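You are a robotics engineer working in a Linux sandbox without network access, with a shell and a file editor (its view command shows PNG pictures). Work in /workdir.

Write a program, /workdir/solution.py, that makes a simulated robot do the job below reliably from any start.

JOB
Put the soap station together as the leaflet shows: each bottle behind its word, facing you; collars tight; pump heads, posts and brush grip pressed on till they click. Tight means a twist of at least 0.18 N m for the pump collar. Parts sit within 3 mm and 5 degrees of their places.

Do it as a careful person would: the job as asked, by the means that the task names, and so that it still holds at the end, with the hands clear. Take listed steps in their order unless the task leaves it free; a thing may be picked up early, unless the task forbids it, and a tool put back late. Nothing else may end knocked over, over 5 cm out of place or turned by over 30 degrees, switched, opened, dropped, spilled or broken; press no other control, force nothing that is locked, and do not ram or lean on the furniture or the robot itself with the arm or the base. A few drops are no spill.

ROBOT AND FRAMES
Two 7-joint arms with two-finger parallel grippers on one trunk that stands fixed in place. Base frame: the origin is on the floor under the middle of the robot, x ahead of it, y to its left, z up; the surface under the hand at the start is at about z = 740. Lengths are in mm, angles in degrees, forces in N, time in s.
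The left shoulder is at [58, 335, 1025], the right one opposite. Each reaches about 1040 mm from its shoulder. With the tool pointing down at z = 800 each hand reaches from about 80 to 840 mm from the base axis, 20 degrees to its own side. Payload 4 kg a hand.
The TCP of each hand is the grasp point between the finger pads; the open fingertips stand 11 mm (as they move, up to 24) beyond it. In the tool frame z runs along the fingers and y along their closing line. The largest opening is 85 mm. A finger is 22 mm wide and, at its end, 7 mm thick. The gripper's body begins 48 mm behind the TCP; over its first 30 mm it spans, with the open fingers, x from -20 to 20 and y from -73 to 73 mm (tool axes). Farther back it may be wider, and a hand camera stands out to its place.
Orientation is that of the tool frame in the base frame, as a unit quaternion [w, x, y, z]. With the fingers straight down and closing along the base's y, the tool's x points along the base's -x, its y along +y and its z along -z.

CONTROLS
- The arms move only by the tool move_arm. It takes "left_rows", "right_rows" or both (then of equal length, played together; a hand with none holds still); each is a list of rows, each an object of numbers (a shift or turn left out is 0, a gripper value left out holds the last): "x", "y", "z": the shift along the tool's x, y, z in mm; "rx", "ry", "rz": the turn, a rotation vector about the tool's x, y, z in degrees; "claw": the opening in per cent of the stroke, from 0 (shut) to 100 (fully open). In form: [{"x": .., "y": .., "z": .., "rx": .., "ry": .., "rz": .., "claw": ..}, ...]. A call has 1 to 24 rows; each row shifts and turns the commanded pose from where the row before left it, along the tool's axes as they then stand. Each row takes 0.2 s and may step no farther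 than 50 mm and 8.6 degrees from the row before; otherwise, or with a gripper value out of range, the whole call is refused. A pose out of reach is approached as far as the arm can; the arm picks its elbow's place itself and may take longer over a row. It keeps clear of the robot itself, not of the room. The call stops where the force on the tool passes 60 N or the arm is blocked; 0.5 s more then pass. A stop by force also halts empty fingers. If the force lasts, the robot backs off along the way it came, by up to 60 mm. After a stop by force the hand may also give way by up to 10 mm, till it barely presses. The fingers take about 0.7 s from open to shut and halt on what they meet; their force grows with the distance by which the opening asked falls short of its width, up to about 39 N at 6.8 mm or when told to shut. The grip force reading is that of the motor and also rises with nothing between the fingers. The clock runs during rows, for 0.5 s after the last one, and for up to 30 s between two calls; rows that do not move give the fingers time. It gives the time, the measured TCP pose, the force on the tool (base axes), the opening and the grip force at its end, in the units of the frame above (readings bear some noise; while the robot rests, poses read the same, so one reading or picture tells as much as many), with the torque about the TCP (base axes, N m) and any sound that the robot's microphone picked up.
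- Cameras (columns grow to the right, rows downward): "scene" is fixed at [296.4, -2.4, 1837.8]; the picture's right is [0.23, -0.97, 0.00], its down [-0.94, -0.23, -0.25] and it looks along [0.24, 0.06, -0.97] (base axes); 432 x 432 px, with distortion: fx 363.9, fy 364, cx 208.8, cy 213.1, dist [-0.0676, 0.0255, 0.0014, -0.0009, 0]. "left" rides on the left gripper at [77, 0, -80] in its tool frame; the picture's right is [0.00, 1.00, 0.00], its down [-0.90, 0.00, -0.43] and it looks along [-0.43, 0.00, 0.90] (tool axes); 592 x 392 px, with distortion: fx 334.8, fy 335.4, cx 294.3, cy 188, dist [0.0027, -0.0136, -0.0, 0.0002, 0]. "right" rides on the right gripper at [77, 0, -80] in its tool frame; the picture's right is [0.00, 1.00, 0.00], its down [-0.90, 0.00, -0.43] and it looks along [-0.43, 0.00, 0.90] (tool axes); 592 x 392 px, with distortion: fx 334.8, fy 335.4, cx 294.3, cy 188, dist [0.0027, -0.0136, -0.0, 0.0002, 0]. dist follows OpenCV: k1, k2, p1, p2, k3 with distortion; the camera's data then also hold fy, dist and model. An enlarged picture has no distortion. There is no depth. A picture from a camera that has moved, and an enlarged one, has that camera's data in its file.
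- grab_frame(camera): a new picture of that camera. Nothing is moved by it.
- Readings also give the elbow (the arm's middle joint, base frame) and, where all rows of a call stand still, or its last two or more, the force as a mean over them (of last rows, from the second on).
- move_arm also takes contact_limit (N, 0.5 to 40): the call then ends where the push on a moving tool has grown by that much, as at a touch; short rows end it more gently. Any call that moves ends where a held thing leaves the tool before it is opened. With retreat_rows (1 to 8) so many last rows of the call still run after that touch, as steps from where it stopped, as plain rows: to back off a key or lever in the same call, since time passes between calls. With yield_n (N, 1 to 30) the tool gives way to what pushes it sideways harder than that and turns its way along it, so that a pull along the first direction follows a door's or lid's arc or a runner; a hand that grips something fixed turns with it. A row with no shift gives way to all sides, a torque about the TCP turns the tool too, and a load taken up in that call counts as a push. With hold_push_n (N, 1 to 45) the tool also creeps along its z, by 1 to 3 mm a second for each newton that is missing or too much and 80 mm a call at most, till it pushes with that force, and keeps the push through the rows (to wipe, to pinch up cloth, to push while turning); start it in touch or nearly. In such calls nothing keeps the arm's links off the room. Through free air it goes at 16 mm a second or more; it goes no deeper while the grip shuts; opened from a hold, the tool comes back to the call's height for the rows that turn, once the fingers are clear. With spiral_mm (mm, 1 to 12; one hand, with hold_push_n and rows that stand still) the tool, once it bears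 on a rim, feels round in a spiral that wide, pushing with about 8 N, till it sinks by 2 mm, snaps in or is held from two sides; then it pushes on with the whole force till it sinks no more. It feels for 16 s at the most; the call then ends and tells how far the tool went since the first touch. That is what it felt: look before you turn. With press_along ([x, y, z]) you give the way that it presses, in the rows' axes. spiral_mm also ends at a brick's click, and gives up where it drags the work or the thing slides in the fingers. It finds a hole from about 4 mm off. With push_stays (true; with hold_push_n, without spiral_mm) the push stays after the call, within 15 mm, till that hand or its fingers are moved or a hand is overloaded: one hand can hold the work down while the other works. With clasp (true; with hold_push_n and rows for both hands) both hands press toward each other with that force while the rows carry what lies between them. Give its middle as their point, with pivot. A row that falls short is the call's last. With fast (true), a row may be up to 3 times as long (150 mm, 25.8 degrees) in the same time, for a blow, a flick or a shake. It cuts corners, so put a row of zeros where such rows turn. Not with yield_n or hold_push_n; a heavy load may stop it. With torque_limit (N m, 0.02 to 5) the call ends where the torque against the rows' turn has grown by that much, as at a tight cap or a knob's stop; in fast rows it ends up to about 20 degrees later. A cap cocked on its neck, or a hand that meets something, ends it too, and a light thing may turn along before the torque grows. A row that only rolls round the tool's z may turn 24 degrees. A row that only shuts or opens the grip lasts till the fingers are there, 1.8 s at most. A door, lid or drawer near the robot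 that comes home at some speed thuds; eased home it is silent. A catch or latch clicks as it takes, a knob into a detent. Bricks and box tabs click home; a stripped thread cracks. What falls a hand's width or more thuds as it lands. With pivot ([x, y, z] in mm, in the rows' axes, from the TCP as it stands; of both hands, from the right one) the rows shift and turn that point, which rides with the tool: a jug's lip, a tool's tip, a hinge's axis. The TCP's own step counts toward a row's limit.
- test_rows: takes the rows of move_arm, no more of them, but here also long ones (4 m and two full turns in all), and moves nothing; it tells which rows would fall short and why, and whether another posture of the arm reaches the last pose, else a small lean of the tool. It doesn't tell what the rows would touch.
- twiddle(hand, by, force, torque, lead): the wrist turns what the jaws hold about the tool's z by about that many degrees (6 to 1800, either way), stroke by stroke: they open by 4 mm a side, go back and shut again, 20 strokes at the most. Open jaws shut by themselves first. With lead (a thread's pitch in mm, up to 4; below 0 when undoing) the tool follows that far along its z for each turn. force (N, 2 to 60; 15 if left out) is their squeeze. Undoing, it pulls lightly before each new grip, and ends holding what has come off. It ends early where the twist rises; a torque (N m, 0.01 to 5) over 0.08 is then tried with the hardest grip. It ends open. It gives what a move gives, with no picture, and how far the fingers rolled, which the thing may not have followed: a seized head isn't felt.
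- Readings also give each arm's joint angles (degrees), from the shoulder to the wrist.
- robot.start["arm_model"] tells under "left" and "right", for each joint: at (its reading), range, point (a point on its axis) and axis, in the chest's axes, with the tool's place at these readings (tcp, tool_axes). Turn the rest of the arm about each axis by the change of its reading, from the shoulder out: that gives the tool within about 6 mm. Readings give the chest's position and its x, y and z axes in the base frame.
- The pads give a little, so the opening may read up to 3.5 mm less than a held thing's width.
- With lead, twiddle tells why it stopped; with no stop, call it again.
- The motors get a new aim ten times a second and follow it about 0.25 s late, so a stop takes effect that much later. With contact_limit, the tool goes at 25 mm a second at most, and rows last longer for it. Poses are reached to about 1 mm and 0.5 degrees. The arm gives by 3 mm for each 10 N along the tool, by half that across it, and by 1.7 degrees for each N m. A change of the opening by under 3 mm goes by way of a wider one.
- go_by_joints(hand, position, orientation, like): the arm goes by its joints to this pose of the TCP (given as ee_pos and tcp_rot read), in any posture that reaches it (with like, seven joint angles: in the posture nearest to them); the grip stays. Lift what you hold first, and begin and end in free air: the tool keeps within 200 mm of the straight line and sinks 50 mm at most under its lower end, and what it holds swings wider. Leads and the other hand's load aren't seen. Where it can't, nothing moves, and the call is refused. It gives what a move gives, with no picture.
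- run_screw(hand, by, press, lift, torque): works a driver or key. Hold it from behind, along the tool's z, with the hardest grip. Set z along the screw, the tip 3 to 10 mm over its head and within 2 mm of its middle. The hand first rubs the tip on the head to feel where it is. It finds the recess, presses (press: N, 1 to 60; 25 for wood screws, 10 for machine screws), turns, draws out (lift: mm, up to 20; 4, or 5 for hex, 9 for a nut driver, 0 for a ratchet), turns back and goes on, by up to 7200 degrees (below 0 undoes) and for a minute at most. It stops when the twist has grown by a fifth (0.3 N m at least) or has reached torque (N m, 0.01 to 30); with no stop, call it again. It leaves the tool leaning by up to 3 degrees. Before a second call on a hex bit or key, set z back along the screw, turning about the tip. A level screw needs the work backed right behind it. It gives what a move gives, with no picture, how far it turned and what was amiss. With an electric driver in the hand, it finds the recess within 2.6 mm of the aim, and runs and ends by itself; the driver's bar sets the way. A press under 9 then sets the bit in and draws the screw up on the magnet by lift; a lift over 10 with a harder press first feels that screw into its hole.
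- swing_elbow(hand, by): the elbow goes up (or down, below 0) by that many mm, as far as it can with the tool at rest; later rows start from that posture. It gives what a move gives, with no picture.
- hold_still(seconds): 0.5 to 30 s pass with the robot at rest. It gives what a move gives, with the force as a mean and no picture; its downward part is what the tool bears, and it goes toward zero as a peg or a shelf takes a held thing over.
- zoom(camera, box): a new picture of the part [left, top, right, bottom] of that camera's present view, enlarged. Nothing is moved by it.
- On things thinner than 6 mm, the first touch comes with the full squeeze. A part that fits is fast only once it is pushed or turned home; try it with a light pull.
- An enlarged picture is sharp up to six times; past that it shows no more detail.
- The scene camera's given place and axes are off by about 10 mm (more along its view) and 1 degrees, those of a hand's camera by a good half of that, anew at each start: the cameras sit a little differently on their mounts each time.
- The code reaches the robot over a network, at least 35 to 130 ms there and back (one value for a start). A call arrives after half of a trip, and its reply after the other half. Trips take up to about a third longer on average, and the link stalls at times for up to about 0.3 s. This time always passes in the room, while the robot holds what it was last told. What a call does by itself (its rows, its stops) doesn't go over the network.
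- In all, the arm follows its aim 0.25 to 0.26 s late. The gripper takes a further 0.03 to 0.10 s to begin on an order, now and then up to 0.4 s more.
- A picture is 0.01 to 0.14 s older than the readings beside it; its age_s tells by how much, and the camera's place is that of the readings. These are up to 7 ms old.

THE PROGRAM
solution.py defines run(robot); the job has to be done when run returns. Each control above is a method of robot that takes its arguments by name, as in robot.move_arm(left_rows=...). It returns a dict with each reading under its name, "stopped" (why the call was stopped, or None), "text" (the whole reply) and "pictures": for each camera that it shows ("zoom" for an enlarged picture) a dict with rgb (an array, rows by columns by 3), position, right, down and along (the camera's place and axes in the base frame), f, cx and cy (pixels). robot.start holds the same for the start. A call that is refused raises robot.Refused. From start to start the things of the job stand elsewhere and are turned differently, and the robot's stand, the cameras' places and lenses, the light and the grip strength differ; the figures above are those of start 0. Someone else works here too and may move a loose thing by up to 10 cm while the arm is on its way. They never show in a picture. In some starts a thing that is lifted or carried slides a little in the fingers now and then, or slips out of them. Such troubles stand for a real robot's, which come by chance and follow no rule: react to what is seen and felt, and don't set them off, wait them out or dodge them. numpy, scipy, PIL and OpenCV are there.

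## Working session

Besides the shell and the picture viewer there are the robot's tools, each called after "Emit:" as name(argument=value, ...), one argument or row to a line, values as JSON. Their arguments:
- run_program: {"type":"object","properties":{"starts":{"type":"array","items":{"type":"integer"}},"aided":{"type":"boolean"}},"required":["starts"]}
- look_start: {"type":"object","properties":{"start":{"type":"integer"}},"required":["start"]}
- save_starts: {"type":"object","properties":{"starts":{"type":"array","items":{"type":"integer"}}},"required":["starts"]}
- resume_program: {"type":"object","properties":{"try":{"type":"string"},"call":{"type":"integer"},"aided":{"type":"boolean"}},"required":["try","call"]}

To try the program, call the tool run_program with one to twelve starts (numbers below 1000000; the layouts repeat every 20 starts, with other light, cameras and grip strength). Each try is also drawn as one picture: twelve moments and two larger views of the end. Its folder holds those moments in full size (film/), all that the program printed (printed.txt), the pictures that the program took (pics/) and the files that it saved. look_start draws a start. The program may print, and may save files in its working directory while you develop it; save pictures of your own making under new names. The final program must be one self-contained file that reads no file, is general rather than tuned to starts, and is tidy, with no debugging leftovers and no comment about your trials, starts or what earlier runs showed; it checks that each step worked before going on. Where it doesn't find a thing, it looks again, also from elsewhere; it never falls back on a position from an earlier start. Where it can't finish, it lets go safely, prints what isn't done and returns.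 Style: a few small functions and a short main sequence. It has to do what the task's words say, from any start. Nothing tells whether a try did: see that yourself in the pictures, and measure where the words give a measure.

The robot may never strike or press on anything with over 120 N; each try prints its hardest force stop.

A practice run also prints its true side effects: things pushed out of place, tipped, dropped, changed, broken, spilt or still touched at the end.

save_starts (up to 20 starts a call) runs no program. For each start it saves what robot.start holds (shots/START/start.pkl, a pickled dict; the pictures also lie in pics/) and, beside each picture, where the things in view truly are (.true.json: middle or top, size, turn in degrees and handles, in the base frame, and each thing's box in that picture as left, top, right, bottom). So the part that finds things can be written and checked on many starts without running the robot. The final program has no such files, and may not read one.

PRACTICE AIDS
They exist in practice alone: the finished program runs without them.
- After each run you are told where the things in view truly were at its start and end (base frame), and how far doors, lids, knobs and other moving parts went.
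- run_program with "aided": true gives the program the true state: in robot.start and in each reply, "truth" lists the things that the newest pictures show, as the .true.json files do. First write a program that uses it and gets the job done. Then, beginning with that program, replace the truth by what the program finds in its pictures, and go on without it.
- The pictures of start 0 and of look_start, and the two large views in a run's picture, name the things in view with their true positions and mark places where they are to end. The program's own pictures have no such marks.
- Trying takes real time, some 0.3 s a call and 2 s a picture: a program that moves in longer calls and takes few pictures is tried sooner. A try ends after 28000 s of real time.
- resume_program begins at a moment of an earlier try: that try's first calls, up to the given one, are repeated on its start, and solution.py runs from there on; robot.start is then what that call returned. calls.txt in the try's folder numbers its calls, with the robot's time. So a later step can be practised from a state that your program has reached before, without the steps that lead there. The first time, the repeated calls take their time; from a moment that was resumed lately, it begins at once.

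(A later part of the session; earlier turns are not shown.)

```bash
cd /workdir && wc -l src/*.py && cat src/a_shapes.py src/b_parts.py
```

```text
  189 src/a_shapes.py
  133 src/b_parts.py
  159 src/c_see.py
   89 src/d_find.py
  150 src/e_arm.py
  237 src/f_bench.py
  131 src/g_plan.py
  290 src/h_job.py
   33 src/z_dev.py
 1411 total
"""Put the soap station together with two arms and their hand cameras.

Every thing is a small solid model. The models are matched to the pictures to find the things,
and the same models give the clearance for choosing grasps. Lengths are mm, angles degrees.
"""
import functools
import itertools

import cv2
import numpy as np
from numpy.linalg import inv, norm
from scipy.spatial.transform import Rotation

TABLE = 740.0


class Unfinished(Exception):
    """A step can't be done."""


# ---------------------------------------------------------------- poses

def pose(at=(0, 0, 0), yaw=0.0, pitch=0.0):
    cy, sy, cp, sp = (f(np.radians(a)) for a in (yaw, pitch) for f in (np.cos, np.sin))
    return np.array([[cy * cp, -sy, cy * sp, at[0]], [sy * cp, cy, sy * sp, at[1]],
                     [-sp, 0, cp, at[2]], [0, 0, 0, 1]])


def nudge(step):
    """The pose of a shift and a rotation vector, six numbers."""
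    T = pose(step[:3])
    T[:3, :3] = Rotation.from_rotvec(step[3:], degrees=True).as_matrix()
    return T


def step_of(T):
    return np.r_[T[:3, 3], Rotation.from_matrix(T[:3, :3]).as_rotvec(degrees=True)]


def apply(T, points):
    return np.asarray(points, float) @ T[:3, :3].T + T[:3, 3]


def raised(T, height):
    return pose((0, 0, height)) @ T


def yaw_of(T):
    return np.degrees(np.arctan2(-T[0, 1], T[1, 1]))


def lean_of(T):
    """The angle between the pose's z axis and the upward vertical."""
    return np.degrees(np.arccos(T[2, 2].clip(-1, 1)))


def wrap(angle):
    return (angle + 180) % 360 - 180


# ---------------------------------------------------------------- shapes

def box(x0, x1, y0, y1, z0, z1, corner=0.0, fillet=0.0):
    return (x0 + x1) / 2, (y0 + y1) / 2, (x1 - x0) / 2, (y1 - y0) / 2, z0, z1, corner, fillet, 1


def disc(radius, z0, z1, x=0.0, y=0.0, fillet=0.0):
    return x, y, radius, radius, z0, z1, radius, fillet, 1


def cut(solid):
    """The solid as a hollow, open at the top."""
    return *solid[:-1], -1


def bore(solid):
    """The solid as a hollow, open at the foot."""
    return *solid[:-1], -2


def outline(x, y, a, b, corner, spacing):
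    """Points round a rounded rectangle, with their outward normals."""
    points, normals = [], []
    for quarter, (along, across) in enumerate([(b, a), (a, b)] * 2):
        count = int(np.ceil(2 * (along - corner) / spacing))
        side = np.c_[np.full(count, across), (along - corner) * ((2 * np.arange(count) + 1) / count - 1)]
        arc = max(5, int(1.6 * corner / spacing)) if corner > 2 else 1
        angles = (np.arange(arc) + 0.5) * np.pi / 2 / arc
        fan = np.c_[np.cos(angles), np.sin(angles)]
        turn = pose(yaw=90 * quarter)[:2, :2].T
        points.append(np.r_[side, [across - corner, along - corner] + corner * fan] @ turn + (x, y))
        normals.append(np.r_[np.tile([1, 0], (count, 1)), fan] @ turn)
    return np.concatenate(points), np.concatenate(normals)


def hoops(solid):
    """Rings of points round the solid, from its foot to its top."""
    ring = outline(*solid[:4], solid[6], 14)[0]
    heights = np.linspace(solid[4], solid[5], int((solid[5] - solid[4]) / 20) + 2)
    return np.array([np.c_[ring, np.full(len(ring), z)] for z in heights])


def rounded(a, b, radius):
    """Signed distance from a rounded corner, given those from its two faces."""
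    a, b = a + radius, b + radius
    return np.hypot(np.maximum(a, 0), np.maximum(b, 0)) + np.minimum(np.maximum(a, b), 0) - radius


class Shape:
    """Upright rounded boxes, added and cut in their order. The origin is the middle of the foot."""

    def __init__(self, *solids):
        self.solids = np.array(solids, float)
        self.spacing = 2 + self.solids[:, 2:4].max() / 50
        self.outlines = [outline(*s[:4], s[6], self.spacing) for s in self.solids]
        self.hoops = [hoops(solid) for solid in self.solids if solid[8] > 0]
        self.skin = np.concatenate([stack.reshape(-1, 3) for stack in self.hoops])
        self.radius = norm(self.skin[:, :2], axis=1).max()
        self.height = self.skin[:, 2].max()
        self.middle = (self.skin.min(0) + self.skin.max(0)) / 2
        self.span = norm(self.skin - self.middle, axis=1).max()

    def distance(self, points):
        """Signed distance of the points from the surface."""
        x, y, a, b, z0, z1, corner, fillet, sign = self.solids.T[:, :, None]
        flat = rounded(abs(points[:, 0] - x) - a, abs(points[:, 1] - y) - b, corner)
        below, above = z0 - points[:, 2] - 1e3 * (sign == -2), points[:, 2] - z1 - 1e3 * (sign == -1)
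        whole = rounded(flat, np.maximum(below, above), fillet)
        total = np.inf
        for each, added in zip(whole, sign[:, 0] > 0):
            total = np.minimum(total, each) if added else np.maximum(total, -each)
        return total

    def edges(self, eye):
        """Rims and contours as they may show from eye: points and their directions."""
        points, directions = [], []
        for solid, (ring, normal) in zip(self.solids, self.outlines):
            z0, z1, _, fillet = solid[4:8]
            facing = ((eye[:2] - ring) * normal).sum(1)
            for z, up in ((z1, 1), (z0, -1)):
                slope = np.arctan(-up * facing / (eye[2] - z))
                keep = slope > -0.1 if fillet > 1.5 else np.ones(len(ring), bool)
                slope = np.where(slope > 0, slope, np.pi / 4 * (fillet <= 1.5))
                rim = np.c_[ring - fillet * (1 - np.cos(slope))[:, None] * normal,
                            z - up * fillet * (1 - np.sin(slope))]
                points.append(rim[keep])
                directions.append(np.c_[-normal[:, 1], normal[:, 0], 0 * slope][keep])
            heights = np.arange(z0 + fillet + 2, z1 - fillet - 1, self.spacing)
            for spot in self.contour(solid, eye):
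                points.append(np.c_[np.tile(spot, (len(heights), 1)), heights])
                directions.append(np.tile([0, 0, 1], (len(heights), 1)))
        return np.concatenate(points), np.concatenate(directions)

    @staticmethod
    def contour(solid, eye):
        """The two spots of a solid's outline that rays from eye just touch."""
        middle, corner = solid[:2], solid[6]
        hubs = middle + (solid[2:4] - corner) * [[1, 1], [1, -1], [-1, -1], [-1, 1]]
        rays = (hubs - eye[:2]) @ [1, 1j]
        if (abs(eye[:2] - middle) < solid[2:4] + 1).all():
            return []
        spots = []
        for side in (1, -1):
            touch = rays * np.exp(1j * side * np.arcsin(corner / abs(rays)))
            k = np.argmax(side * np.angle(touch / rays.mean()))
            out = 1j * side * touch[k] / abs(touch[k])
            spots.append(hubs[k] + corner * np.array([out.real, out.imag]))
        return spots


def fingertip(opening):
    """How far the fingertips stand beyond the TCP."""
    return 24 - 57 * (1 - np.cos(np.arcsin(opening / 114 - 0.087)))


def fingers(opening):
    """Both fingers with their links, as solids in the tool frame."""
    tip, half = fingertip(opening), opening / 2
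    parts = [(11, half, half + 8, tip - 38, tip), (11, half + 5, half + 15, tip - 38, tip - 12),
             (13, half + 3, half + 21, tip - 46, tip - 36), (14, half + 3, half + 32, tip - 60, tip - 44),
             (19, 18 + half / 4, 42 + half * 0.75, tip - 70, tip - 58), (19, 18 + half / 4, 53 + half / 2, -75, tip - 70)]
    return [box(-x, x, *sorted((side * y0, side * y1)), z0, z1) for x, y0, y1, z0, z1 in parts for side in (1, -1)]


@functools.lru_cache(None)
def hand(opening):
    """The whole hand with camera and wrist, in the tool frame."""
    return Shape(*fingers(opening), box(-20, 20, -25, 25, -78, -48), box(-30, 30, -70, 70, -100, -75),
                 disc(45, -200, -90), box(52, 102, -23, 23, -110, -68))


# ---------------------------------------------------------------- the parts

class Kind(Shape):
    """A shape with its colour, the turn after which it looks the same, and how it is held and seated.

    grip: height of the fingertips on it; width: between the fingers; grip_yaws: ways the fingers may close;
    holder: height of its foot in its holder; leans: how far it may have tipped over, if it fell;
    entry: how far above its seat it first meets its place; click: it has to be pressed till it clicks;
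    worded: one face bears a word.
    """

    def __init__(self, *solids, colour, grip, width, period=0, grip_yaws=range(0, 360, 20), grip_at=(0, 0),
                 holder=0, leans=(), entry=0, click=False, worded=False):
        super().__init__(*solids)
        self.colour, self.period, self.holder, self.leans, self.worded = colour, period, holder, leans, worded
        self.grip, self.width, self.grip_yaws, self.grip_at = grip, width, grip_yaws, grip_at
        self.entry, self.click = entry, click

    def resting(self, lean=0, level=0):
        """Its pose on a level above the table, tipped over by lean, with its middle over the origin."""
        T = pose(pitch=lean) @ pose((0, 0, -self.height / 2))
        return raised(T, TABLE + level - apply(T, self.skin)[:, 2].min())


def bottle(colour):
    return Kind(box(-26, 26, -26, 26, 0, 94, corner=4, fillet=4), disc(12.5, 94, 110), cut(disc(9.5, 90, 110)),
                colour=colour, period=90, grip=66, width=52, grip_yaws=(0, 90, 180, 270), leans=(90,), entry=22, worded=True)


ACROSS = (90, 270)
BASE = Kind(box(-152, 152, -65, 65, 0, 34), cut(box(-147.5, 20.2, -60.2, 34.2, 12, 34)),
            cut(box(24.8, 79.3, -40.2, 14.2, 12, 34)), cut(box(91, 145.5, -40.2, 14.2, 12, 34)),
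            disc(29.3, 12, 21, -105.2, -13), cut(disc(26, 12, 21, -105.2, -13)),
            disc(4, 34, 48, -138.1, 52), disc(4, 34, 48, 1.9, 52),
            colour="grey", period=360, grip=14, width=5, grip_yaws=ACROSS, grip_at=(22.5, -4))
GRATE = Kind(box(-34, 34, -45, 45, 0, 6), *(cut(box(-28, 28, y - 2.8, y + 2.8, 0, 6)) for y in np.arange(-2.5, 3) * 13.7),
             box(-12, 12, -6, 6, 6, 28), colour="teal", period=180, grip=9, width=24, grip_yaws=ACROSS, entry=22)
DIVIDER = Kind(box(-3, 3, -46, 46, 0, 62), colour="teal", period=180, grip=30, width=6, grip_yaws=ACROSS,
               holder=12, entry=22)
BRUSH = Kind(disc(24.5, 0, 18, fillet=1), disc(25, 18, 34, fillet=2), disc(5, 34, 43.5, fillet=1), colour="brown",
             grip=15, width=50, leans=(90, 153), entry=9)
GRIP = Kind(disc(13, 0, 12), disc(18, 12, 32, fillet=5.7), colour="brown",
            grip=4, width=36, leans=(90, 180), entry=11, click=True)
WHITE, TEAL = bottle("white"), bottle("teal")
INSERT = Kind(disc(2.7, 0, 62), disc(8, 62, 86), disc(12.5, 86, 88), disc(7, 88, 102), disc(4.5, 102, 120),
              colour="steel", grip=91, width=14, holder=10, leans=(83.4, 68, 105), entry=86)
COLLAR = Kind(disc(16.5, 0, 18, fillet=1), bore(disc(14, 0, 14.5)), cut(disc(7.7, 14.5, 18)), colour="steel",
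              grip=2.5, width=34, leans=(90, 180), entry=42)
HEAD = Kind(disc(12.5, 0, 19, fillet=2), box(-3, 3, -40, -11, 11, 17, corner=3, fillet=3), colour="black", period=360,
            grip=2.5, width=25, grip_yaws=(70, 80, 90, 100, 110, 250, 260, 270, 280, 290), entry=12, click=True)
POST = Kind(disc(7.5, 0, 105), disc(4, 105, 118), colour="steel",
            grip=75, width=15, holder=12, leans=(90, 72, 108), entry=13, click=True)
RAIL = Kind(box(-83, 83, -9, 9, 0, 12, corner=2, fillet=1), cut(disc(4.5, 0, 12, -70)), cut(disc(4.5, 0, 12, 70)),
            colour="teal", period=180, grip=2.5, width=18, grip_yaws=(0, 180), entry=13)

FOOTPRINT, TURNING_CIRCLE = Shape(BASE.solids[0]), Shape(disc(166, 0, 34))
HOLDER = Shape(box(-68, 68, -40, 40, 0, 8), box(-58, 58, -28, 28, 8, 96))
BOARD = Shape(box(-54, 117, -50, 50, 0, 12), box(-40, 40, -14, 14, 12, 26), box(74, 99, -46, 46, 12, 26))
LEAFLET = Shape(box(-2, 60, -215, 215, 0, 300))

# The leaflet's steps in their order: name, kind, and its seat in the frame of the base.
STEPS = [("sponge grate", GRATE, (-16.15, -13, 12)), ("sponge divider", DIVIDER, (-60, -13, 12)),
         ("brush head", BRUSH, (-105.2, -13, 12)), ("brush grip", GRIP, (-105.2, -13, 46)),
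         ("HANDS bottle", WHITE, (52.1, -13, 12)), ("DISHES bottle", TEAL, (118.2, -13, 12)),
         ("DISHES insert", INSERT, (118.2, -13, 36)), ("HANDS insert", INSERT, (52.1, -13, 36)),
         ("DISHES collar", COLLAR, (118.2, -13, 114)), ("HANDS collar", COLLAR, (52.1, -13, 114)),
         ("DISHES pump head", HEAD, (118.2, -13, 144)), ("HANDS pump head", HEAD, (52.1, -13, 144)),
         ("left post", POST, (-138.1, 52, 34)), ("right post", POST, (1.9, 52, 34)),
         ("cloth rail", RAIL, (-68.1, 52, 139))]


class Thing:
    def __init__(self, kind, T):
        self.kind, self.T = kind, T

    @property
    def skin(self):
        return apply(self.T, self.kind.skin)

    @property
    def upright(self):
        return lean_of(self.T) < 30

    def distance(self, points):
        return self.kind.distance(apply(inv(self.T), points))

    def gap(self, others, most=30.0):
        """The room between this thing and the nearest of the others."""
        skin = self.skin
        for other in nearby(skin, others, most):
            most = min(most, other.distance(skin).min(), self.distance(other.skin).min())
        return most


def nearby(points, things, within):
    low, high = points.min(0, initial=1e4), points.max(0, initial=-1e4)
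    for thing in things:
        middle = apply(thing.T, thing.kind.middle)
        if norm(middle - middle.clip(low, high)) < thing.kind.span + within:
            yield thing


def clearance(points, things, most=30.0):
    """Distance of each point from the nearest of the things."""
    return np.min([np.full(len(points), most), *(thing.distance(points) for thing in nearby(points, things, most))], axis=0)


class Terrain:
    """A map of how high a point has to be to pass safely over the things, and over the floor between them."""

    def __init__(self, things, floor):
        heights = np.full((600, 600), floor + 18, np.float32)
        rings = [ring for thing in things for stack in thing.kind.hoops for ring in apply(thing.T, stack)]
        for ring in sorted(rings, key=lambda ring: ring[:, 2].max()):
            cv2.fillConvexPoly(heights, cv2.convexHull(self.cells(ring)), max(floor + 18, ring[:, 2].max() + 24))
        self.heights = cv2.dilate(heights, cv2.getStructuringElement(cv2.MORPH_ELLIPSE, (7, 7))).T

    @staticmethod
    def cells(points):
        return np.int32(points[:, :2] / 4 + 300.5)

    def skim(self, poses, body, slope):
        """The poses at the lowest heights at which the body passes, and a cost that grows with length and height."""
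        bodies = [apply(T, body) for T in poses]
        lifts = np.array([(self.heights[tuple(self.cells(points).T)] - points[:, 2]).max() for points in bodies])
        lifts[[0, -1]] = lifts[[0, -1]].clip(0)
        places = np.array(poses)[:, :3, 3]
        along = np.r_[0, np.cumsum(norm(np.diff(places[:, :2], axis=0), axis=1))]
        lifts = (places[:, 2] + lifts - slope * (abs(along[:, None] - along) - 20).clip(0)).max(1) - places[:, 2]
        falls = lifts + [points[:, 2].min() - TABLE for points in bodies]
        return (falls[1:] + 30) @ np.diff(along), [raised(T, lift) for T, lift in zip(poses, lifts)]
```

```bash
cd /workdir && cat src/e_arm.py src/f_bench.py
```

```text
# ---------------------------------------------------------------- moving

def poses_between(start, goal, turn, pace, swing):
    """Poses from start to goal, turning by turn about the vertical and easing in and out."""
    shift = goal[:3, 3] - start[:3, 3]
    lean = step_of(inv(start) @ pose(yaw=-turn) @ goal)[3:]
    count = int(max(norm(shift) / pace, (abs(turn) + norm(lean)) / swing) + 2)
    speed = np.minimum(np.minimum(np.arange(count) + 1, count - np.arange(count)), 2)
    poses = []
    for share in np.cumsum(speed) / speed.sum():
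        poses.append(pose(yaw=share * turn) @ start @ nudge(np.r_[0, 0, 0, share * lean]))
        poses[-1][:3, 3] = start[:3, 3] + share * shift
    return poses


def bent(poses, bend):
    """The poses of a straight way on a curve whose middle lies off that way by bend."""
    places = np.array(poses)[:, :2, 3]
    shares = norm(places - places[0], axis=1) / max(norm(places[-1] - places[0]), 1)
    return [pose((*4 * share * (1 - share) * np.array(bend), 0)) @ T for share, T in zip(shares, poses)]


def rows_through(poses):
    return [dict(zip(("x", "y", "z", "rx", "ry", "rz"), step_of(inv(a) @ b).tolist())) for a, b in zip(poses, poses[1:])]


class Arm:
    """One arm with its hand and camera.

    T is the measured pose of the TCP and aim the commanded one. load is the thing in the fingers,
    held its pose in the tool frame, sight a view that shows it held so, and origin the pose in which it was taken.
    """

    def __init__(self, robot, side):
        self.robot, self.side, self.sign = robot, side, 1 if side == "left" else -1
        self.shoulder = np.add(robot.start["chest position"], robot.start["arm_model"][side]["point"][1])
        self.camera_error, self.bias, self.mounts, self.mount = np.eye(4), np.zeros(3), [], None
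        self.load, self.held, self.sight, self.origin, self.clicks = None, np.eye(4), None, None, 0
        self.note(robot.start)

    def note(self, reply):
        w, x, y, z = reply[self.side + "_tcp_rot"]
        self.T = self.aim = pose(reply[self.side + "_ee_pos"] + self.bias)
        self.T[:3, :3] = Rotation.from_quat([x, y, z, w]).as_matrix()
        self.clicks += "snap" in reply.get("text", "")
        self.opening, self.joints = reply[self.side + "_grip_width"], reply[self.side + "_joint angles"]
        if self.load:
            self.load.T = self.T @ self.held
        log_reply(self, reply)
        return reply

    def bearing(self, at):
        return np.degrees(np.arctan2(at[1] - self.shoulder[1], at[0] - self.shoulder[0]))

    def wind(self, T):
        """The tool's yaw counted from the way the arm points; the last joint stands at about 160 less this."""
        return (self.sign * (yaw_of(T) - self.bearing(T[:3, 3])) + 20) % 360 - 20

    def downward(self, at, wind):
        return pose(at, self.bearing(at) + self.sign * wind, 180)

    def strain(self, T):
        """How near the pose is to the ends of the arm's reach and of its last joint."""
        reach, wind = norm(apply(T, (0, 0, -310)) - self.shoulder), self.wind(T)
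        if not (280 < reach < 725 and 10 <= wind <= 300):
            return np.inf
        return ((reach - 500) / 225) ** 6 + ((wind - 155) / 145) ** 6

    def vantage(self, target, wind, distance):
        """A pose from which the camera shows the target, leaning no more than the arm's reach asks for."""
        upright = self.downward(target, wind) @ pose((0.34 * distance - 77, 0, 80 - 0.94 * distance))
        hub = pose(target, self.bearing(target))
        poses = {lean: hub @ pose(pitch=lean) @ inv(hub) @ upright for lean in range(-40, 21, 4)}
        return poses[min(poses, key=lambda lean: min(self.strain(poses[lean]), 9) + (lean / 30) ** 2)]

    def path(self, start, goal, pace=45, swing=8.0):
        """Poses from start to goal on which the load goes straight, turning the way that the last joint allows."""
        wind = self.wind(start)
        if start is self.aim:
            wind += 360 * round((160 - self.joints[6] - wind) / 360)
        turn = self.sign * (self.wind(goal) - wind) + self.bearing(goal[:3, 3]) - self.bearing(start[:3, 3])
        if abs(wrap(turn)) < 10 and norm(goal[:2, 3] - start[:2, 3]) < 30:
            turn = wrap(turn)
        hub = pose(self.held[:3, 3] * (self.load is not None and self.load.kind is BASE))
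        return [T @ inv(hub) for T in poses_between(start @ hub, goal @ hub, turn, pace, swing)]

    def can_follow(self, waypoints):
        poses = [self.aim]
        for start, goal in zip([self.aim, *waypoints], waypoints):
            poses += self.path(start, goal, 1e4, 100)[:-1] * int(norm(goal[:2, 3] - start[:2, 3]) > 1) + [goal]
        reply = self.robot.test_rows(**{self.side + "_rows": rows_through(poses)[:24]})
        log("test", self.side, len(poses), reply["text"][:300])
        return self.side + " hand would fall short" not in reply["text"]

    def play(self, rows, **options):
        for first in range(0, len(rows), 24):
            reply = self.note(self.robot.move_arm(**{self.side + "_rows": rows[first:first + 24]}, **options))
            if reply["stopped"] or "out of reach" in reply["text"]:
                return reply, False
        return reply, True

    def move(self, goal, pace=45, opening=None, **options):
        """Go straight to the goal. The reply tells if something stopped the hand."""
        return self.follow(self.path(self.aim, goal, pace, min(8, pace / 4)), opening, 0.5 if pace <= 15 else 0.1, **options)

    def follow(self, poses, opening=None, trust=0.1, **options):
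        """Go through the poses. trust is the share of the miss at the end that is taken to last."""
        rows, goal = rows_through([self.aim, *poses]), poses[-1]
        if opening is not None:
            rows[0]["claw"] = min(100.0, opening / 0.85)
        reply, arrived = self.play(rows, **options)
        log("   move", goal[:3, 3], "err", step_of(inv(goal) @ self.T))
        if arrived:
            self.aim = goal @ nudge(step_of(inv(goal) @ self.T).clip(-2, 2) * trust)
        return reply

    def settle(self, goal):
        """Go to a goal close by as exactly as the arm can; tell if it is in reach."""
        for _ in range(4):
            self.move(goal, 15)
            if norm(self.T[:2, 3] - goal[:2, 3]) < 0.8:
                break
        return norm(self.T[:3, 3] - goal[:3, 3]) < 5

    def grip(self, opening):
        aim = self.aim
        self.play([{"claw": min(100.0, opening / 0.85)}])
        self.aim = aim

    def unwind(self, goal):
        """Go to the goal by the joints, into the posture with the elbow up and out."""
        like = [-self.sign * self.bearing(goal[:3, 3]) - 30, 25, -45, 90, 20, 75, 160 - self.wind(goal)]
        x, y, z, w = Rotation.from_matrix(goal[:3, :3]).as_quat().tolist()
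        self.note(self.robot.go_by_joints(hand=self.side, position=goal[:3, 3].tolist(), orientation=[w, x, y, z],
                                          like=[float(angle) for angle in like]))

    def look(self):
        """A new view. The camera's place, which is told more exactly than the TCP's, corrects the latter."""
        picture = self.robot.grab_frame(camera=self.side)["pictures"][self.side]
        if self.mount is None:
            self.mounts.append(inv(self.T) @ camera_pose(picture))
        else:
            shift = (camera_pose(picture) @ inv(self.mount))[:3, 3] - self.T[:3, 3]
            self.bias, self.T, self.aim = self.bias + shift, pose(shift) @ self.T, pose(shift) @ self.aim
            if self.load:
                self.load.T = self.T @ self.held
        log_picture(self, picture)
        return View(picture, self)


# ---------------------------------------------------------------- what is where

BOUNDS = (160, -720), (940, 720)
LOOSE = [TEAL, WHITE, GRATE, RAIL, BRUSH, GRIP, COLLAR, COLLAR, HEAD, HEAD, DIVIDER, INSERT, INSERT, POST, POST]


class Bench:
    """The two arms and all that is known to stand on the table; spots are points well within its edges."""

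    def __init__(self, robot):
        self.arms = [Arm(robot, "left"), Arm(robot, "right")]
        self.base, self.loose, self.mounted, self.fixed, self.spots = None, [], [], [], []
        self.active, self.missing = None, set()

    def things(self, *but):
        return [thing for thing in [self.base, *self.loose, *self.mounted, *self.fixed] if thing and thing not in but]

    def shift(self, thing, T):
        """Note a thing's new pose; what is mounted on the base goes with it."""
        for part in self.mounted * (thing is self.base):
            part.T = T @ inv(thing.T) @ part.T
        thing.T = T

    def top(self, *but):
        """The height at which a hand or its load passes over all but the leaflet."""
        return max([TABLE + 130] + [thing.skin[:, 2].max() for thing in self.things(*but) if thing.kind is not LEAFLET]) + 18

    def use(self, arm):
        """Make room for the arm by parking the other one, and undo a posture with the shoulder turned over."""
        if self.active not in (None, arm):
            self.park(self.active)
        self.active = arm
        if arm.joints[1] < -5:
            self.park(arm)
            arm.unwind(arm.T)

    def park(self, arm):
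        self.travel(arm, arm.downward((390, arm.sign * 570, 1050), np.clip(arm.wind(arm.T), 60, 250)))

    def route(self, arm, goal):
        """Poses from above the hand to above the goal. A load stays low, and goes round things rather than over."""
        body = np.concatenate([hand(40).skin, *([apply(arm.held, arm.load.kind.skin)] if arm.load else [])])
        if self.missing or not arm.load:
            terrain = Terrain(self.things(arm.load), self.top(arm.load) - 18)
            return terrain.skim([arm.aim, *arm.path(arm.aim, goal)], body, 0.2)[1]
        terrain, length, routes = Terrain(self.things(arm.load), TABLE), norm((goal - arm.aim)[:2, 3]), []
        for bend in itertools.product(range(-160, 161, 40), repeat=2) if length > 80 else [(0, 0)]:
            poses = bent([arm.aim, *arm.path(arm.aim, goal, 20 / (1 + 4 * norm(bend) / max(length, 1)))], bend)
            cost, poses = terrain.skim(poses, body, 1.8)
            if not any(bend) or all(arm.strain(T) < 1 and self.within(T) for T in poses[len(poses) // 4:-len(poses) // 4]):
                routes.append((cost, poses))
        return min(routes, key=lambda route: route[0])[1]

    def within(self, T):
        """Tell if the pose lies over the part of the table on which the things stand."""
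        return self.spots.real.min() < T[0, 3] < self.spots.real.max() and self.spots.imag.min() < T[1, 3] < self.spots.imag.max()

    def travel(self, arm, goal, opening=None):
        """Go up, across and down to the goal."""
        up, *across = self.route(arm, goal)
        for leg in ([up], across, [goal]):
            if abs(step_of(inv(arm.aim) @ leg[-1])).max() > 1:
                reply = arm.follow(leg, opening) if leg is across else arm.move(leg[0], 30 if arm.load else 45, opening)
                check_hold(arm)
                if reply["stopped"]:
                    raise Unfinished("the arm was stopped on its way: " + reply["stopped"])

    def views_of(self, arm, target, winds, distance=430):
        self.use(arm)
        views = []
        for wind in winds:
            self.travel(arm, arm.vantage(target, wind, distance), opening=85)
            views.append(arm.look())
        return views


class Lost(Exception):
    """A thing is not where it was thought to be."""

    def __init__(self, thing):
        self.thing = thing


def check_hold(arm):
    if arm.load and arm.opening < arm.load.kind.width * 0.7 - 1:
        thing, arm.load = arm.load, None
        raise Lost(thing)


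def find_base(views):
    found = Mosaic(views, *BOUNDS).search(BASE, BASE.resting())
    log("base", [round(f[0], 2) for f in found[:3]])
    return Thing(BASE, found[0][1]) if found and found[0][0] > 0.12 else None


def calibrate(arm, views):
    """Find how the arm's camera sits on its mount, from the base as it shows from all sides."""
    arm.mount = nudge(step_of(np.mean(arm.mounts, axis=0)))
    base = find_base(views)
    shares = [fit(base, views, reach=reach, calibrate=True) for reach in (24, 12, 4)] if base else [0]
    log("calibrate", arm.side, np.array(shares) * 100, step_of(arm.camera_error), step_of(base.T))
    if not shares[-1] > 0.6:
        raise Unfinished("I can't make out the base")


def take_stock(bench, views):
    """Find the base, the parts, their holders and the leaflet in the views; tell if all were found."""
    mosaic = Mosaic(views, *BOUNDS)
    bare, area = mosaic.table()
    things = []
    for kind in [BASE, *LOOSE]:
        found = mosaic.search(kind, kind.resting(level=kind.holder), area)
        log("found", kind_name(kind), [round(float(f[0]), 2) for f in found[:3]], step_of(found[0][1]) if found else None)
        if not found or found[0][0] < 0.15:
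            return False
        things.append(Thing(kind, found[0][1]))
        mosaic.explain(things[-1])
    bench.base, *bench.loose = things
    bench.fixed = [holder(HOLDER, INSERT, things), holder(BOARD, POST, things), leaflet(mosaic, bare, bench.base)]
    bench.spots = free_spots(mosaic, bare, things)
    shares = [fit(thing, views, bench.things(thing), reach=5) for thing in things]
    for thing, share in zip(things, shares):
        log_fit("survey", thing, share)
    return all(share > 0.4 for share in shares)


def holder(shape, kind, things):
    """The holder under the two things of a kind. Its x axis points toward the divider."""
    divider, *pair = (thing.T[:2, 3] @ (1, 1j) for thing in things if thing.kind in (DIVIDER, kind))
    near, far = sorted(pair, key=lambda at: abs(at - divider))
    return Thing(shape, pose(((near + far).real / 2, (near + far).imag / 2, TABLE), np.angle(near - far, deg=True)))


def leaflet(mosaic, bare, base):
    """The leaflet leans back from the line behind the base beyond which no table shows."""
    spots = mosaic.spots(np.arange(bare.size))
    cells = np.flatnonzero(abs(spots - base.T[:2, 3] @ (1, 1j) - 210) < 140)
    line, yaws = 1j * np.arange(-230, 231, 10), np.arange(-16, 17, 2)
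    scores = []
    for turn in np.exp(1j * np.radians(yaws)):
        before, behind = (bare.take(mosaic.offsets((line + side) * turn)[:, None] + cells, mode="clip") for side in (-3, 3))
        scores.append(np.where(abs(line) < 215, 1, -1) @ (before - behind))
    yaw, cell = np.unravel_index(np.argmax(scores), np.shape(scores))
    log("leaflet", spots[cells[cell]], yaws[yaw], float(np.max(scores) / 43))
    return Thing(LEAFLET, pose((spots[cells[cell]].real, spots[cells[cell]].imag, TABLE), yaws[yaw], 25))


def free_spots(mosaic, bare, things):
    """Spots of bare table that lie among the things, and so well within its edges."""
    among = np.zeros(bare.shape, np.uint8)
    corners = (np.concatenate([thing.skin[:, :2] for thing in things]) - BOUNDS[0]) / mosaic.CELL
    cv2.fillConvexPoly(among, cv2.convexHull(corners.astype(np.int32)), 1)
    spots = mosaic.spots(np.flatnonzero(cv2.erode(among * (bare > 0.3), np.ones((15, 15)))))
    return spots[(spots.real % 10 == 0) & (spots.imag % 10 == 0)]


def read_word(bench, bottle, views):
    """Turn the bottle's frame so that its front is the face with the word."""
    faces = [Thing(bottle.kind, bottle.T @ pose(yaw=yaw)) for yaw in (0, 90, 180, 270)]
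    arm = min(bench.arms, key=lambda arm: norm(arm.shoulder - bottle.T[:3, 3]))
    winds = [arm.wind(face.T @ pose(yaw=90)) for face in faces]
    for _ in range(5):
        marks = np.array([lettering(face, views, bench.things(bottle)) for face in faces])
        log("word", kind_name(bottle.kind), marks * 100)
        if (marks > 0.08).sum() == 1 or not winds:
            break
        wind = winds.pop(np.argmin(abs(np.array(winds) - arm.wind(arm.T))))
        views = views + bench.views_of(arm, apply(bottle.T, (0, 0, 60)), [np.clip(wind, 25, 285)], 260)
    bottle.T = faces[np.nan_to_num(marks, nan=0.05).argmax()].T


def survey(bench):
    """Look at the base and at each half of the table from all sides, and again if something is missing."""
    views = []
    for arm in bench.arms:
        arm.unwind(arm.vantage((560, arm.sign * 260, TABLE), 30, 430))
        views.append(arm.look())
    bench.park(bench.arms[1])
    for wind in (30, 155, 280):
        views += bench.views_of(bench.arms[0], (590, 0, TABLE), [wind], 450)
        base = find_base(views)
        if base:
            break
    else:
        raise Unfinished("I don't see the base")
    for arm in bench.arms:
        views += bench.views_of(arm, apply(pose(base.T[:3, 3]), (-50, arm.sign * 320, 0)), (30, 115, 200, 280))
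        views += bench.views_of(arm, base.T[:3, 3], (280, 200, 115, 30), 350)
        calibrate(arm, [view for view in views if view.arm is arm])
    for shift in ((-170, 170), (80, 250), (-100, 450), None):
        if take_stock(bench, views):
            break
        if not shift:
            raise Unfinished("I don't see all the parts")
        for arm in bench.arms:
            views += bench.views_of(arm, apply(pose(base.T[:3, 3]), (shift[0], arm.sign * shift[1], 0)), (70, 240), 380)
    for thing in bench.loose:
        if thing.kind.worded:
            read_word(bench, thing, views)


def sightings(bench, thing, views, within):
    """The poses near its last place in which the views show the thing, standing or fallen, each with its merit."""
    kind, at = thing.kind, thing.T[:2, 3]
    others = bench.things(thing, *bench.mounted * (thing is bench.base))
    mosaic = Mosaic(views, at - within, at + within)
    for other in others:
        if other.kind is LEAFLET or other not in bench.fixed and other is not bench.base and fit(
                Thing(other.kind, other.T), views, bench.things(thing, other), 3, (1, 1, 0, 0, 0, 1)) > 0.35:
            mosaic.explain(other)
    rests = {(0, kind.holder), *itertools.product((0, *kind.leans), (0, 12, 34))}
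    found = [way for rest in rests for way in mosaic.search(kind, kind.resting(*rest))[:2]
             if thing is bench.base or bench.base.distance(apply(way[1], kind.skin)).min() > -5]
    for score, T in [(0.6, thing.T), *sorted(found, key=lambda way: -way[0])[:8]]:
        level, propped = Thing(kind, T), Thing(kind, T)
        for seen, freedom, doubt in ((level, FLAT, 0), (propped, (20, 20, 10, 0, 10 * (not level.upright), 10), 0.12)):
            share = fit(seen, views, others, 8, freedom, pose(T[:3, 3], yaw_of(T)))
            log_fit(f"again {score:.2f} {doubt}", seen, share)
            if share > 0.5 and share + score / 2 - doubt > 0.68:
                yield share + score / 2 - doubt, seen.T


def find_again(bench, thing):
    """Look for a thing that was moved or dropped, ever farther round where it was last seen."""
    at, views = np.r_[thing.T[:2, 3], TABLE], []
    arm = min(bench.arms, key=lambda arm: norm(arm.shoulder - at))
    for winds, distance, within in (((40, 155, 270), 330, 200), ((220, 90), 450, 400)):
        views += bench.views_of(arm, at, winds, distance)
        found = list(sightings(bench, thing, views, within))
        if found:
            bench.shift(thing, max(found, key=lambda way: way[0])[1])
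            if thing.kind.worded and thing.upright:
                read_word(bench, thing, views)
            return
    raise Unfinished("I lost sight of a part")
```

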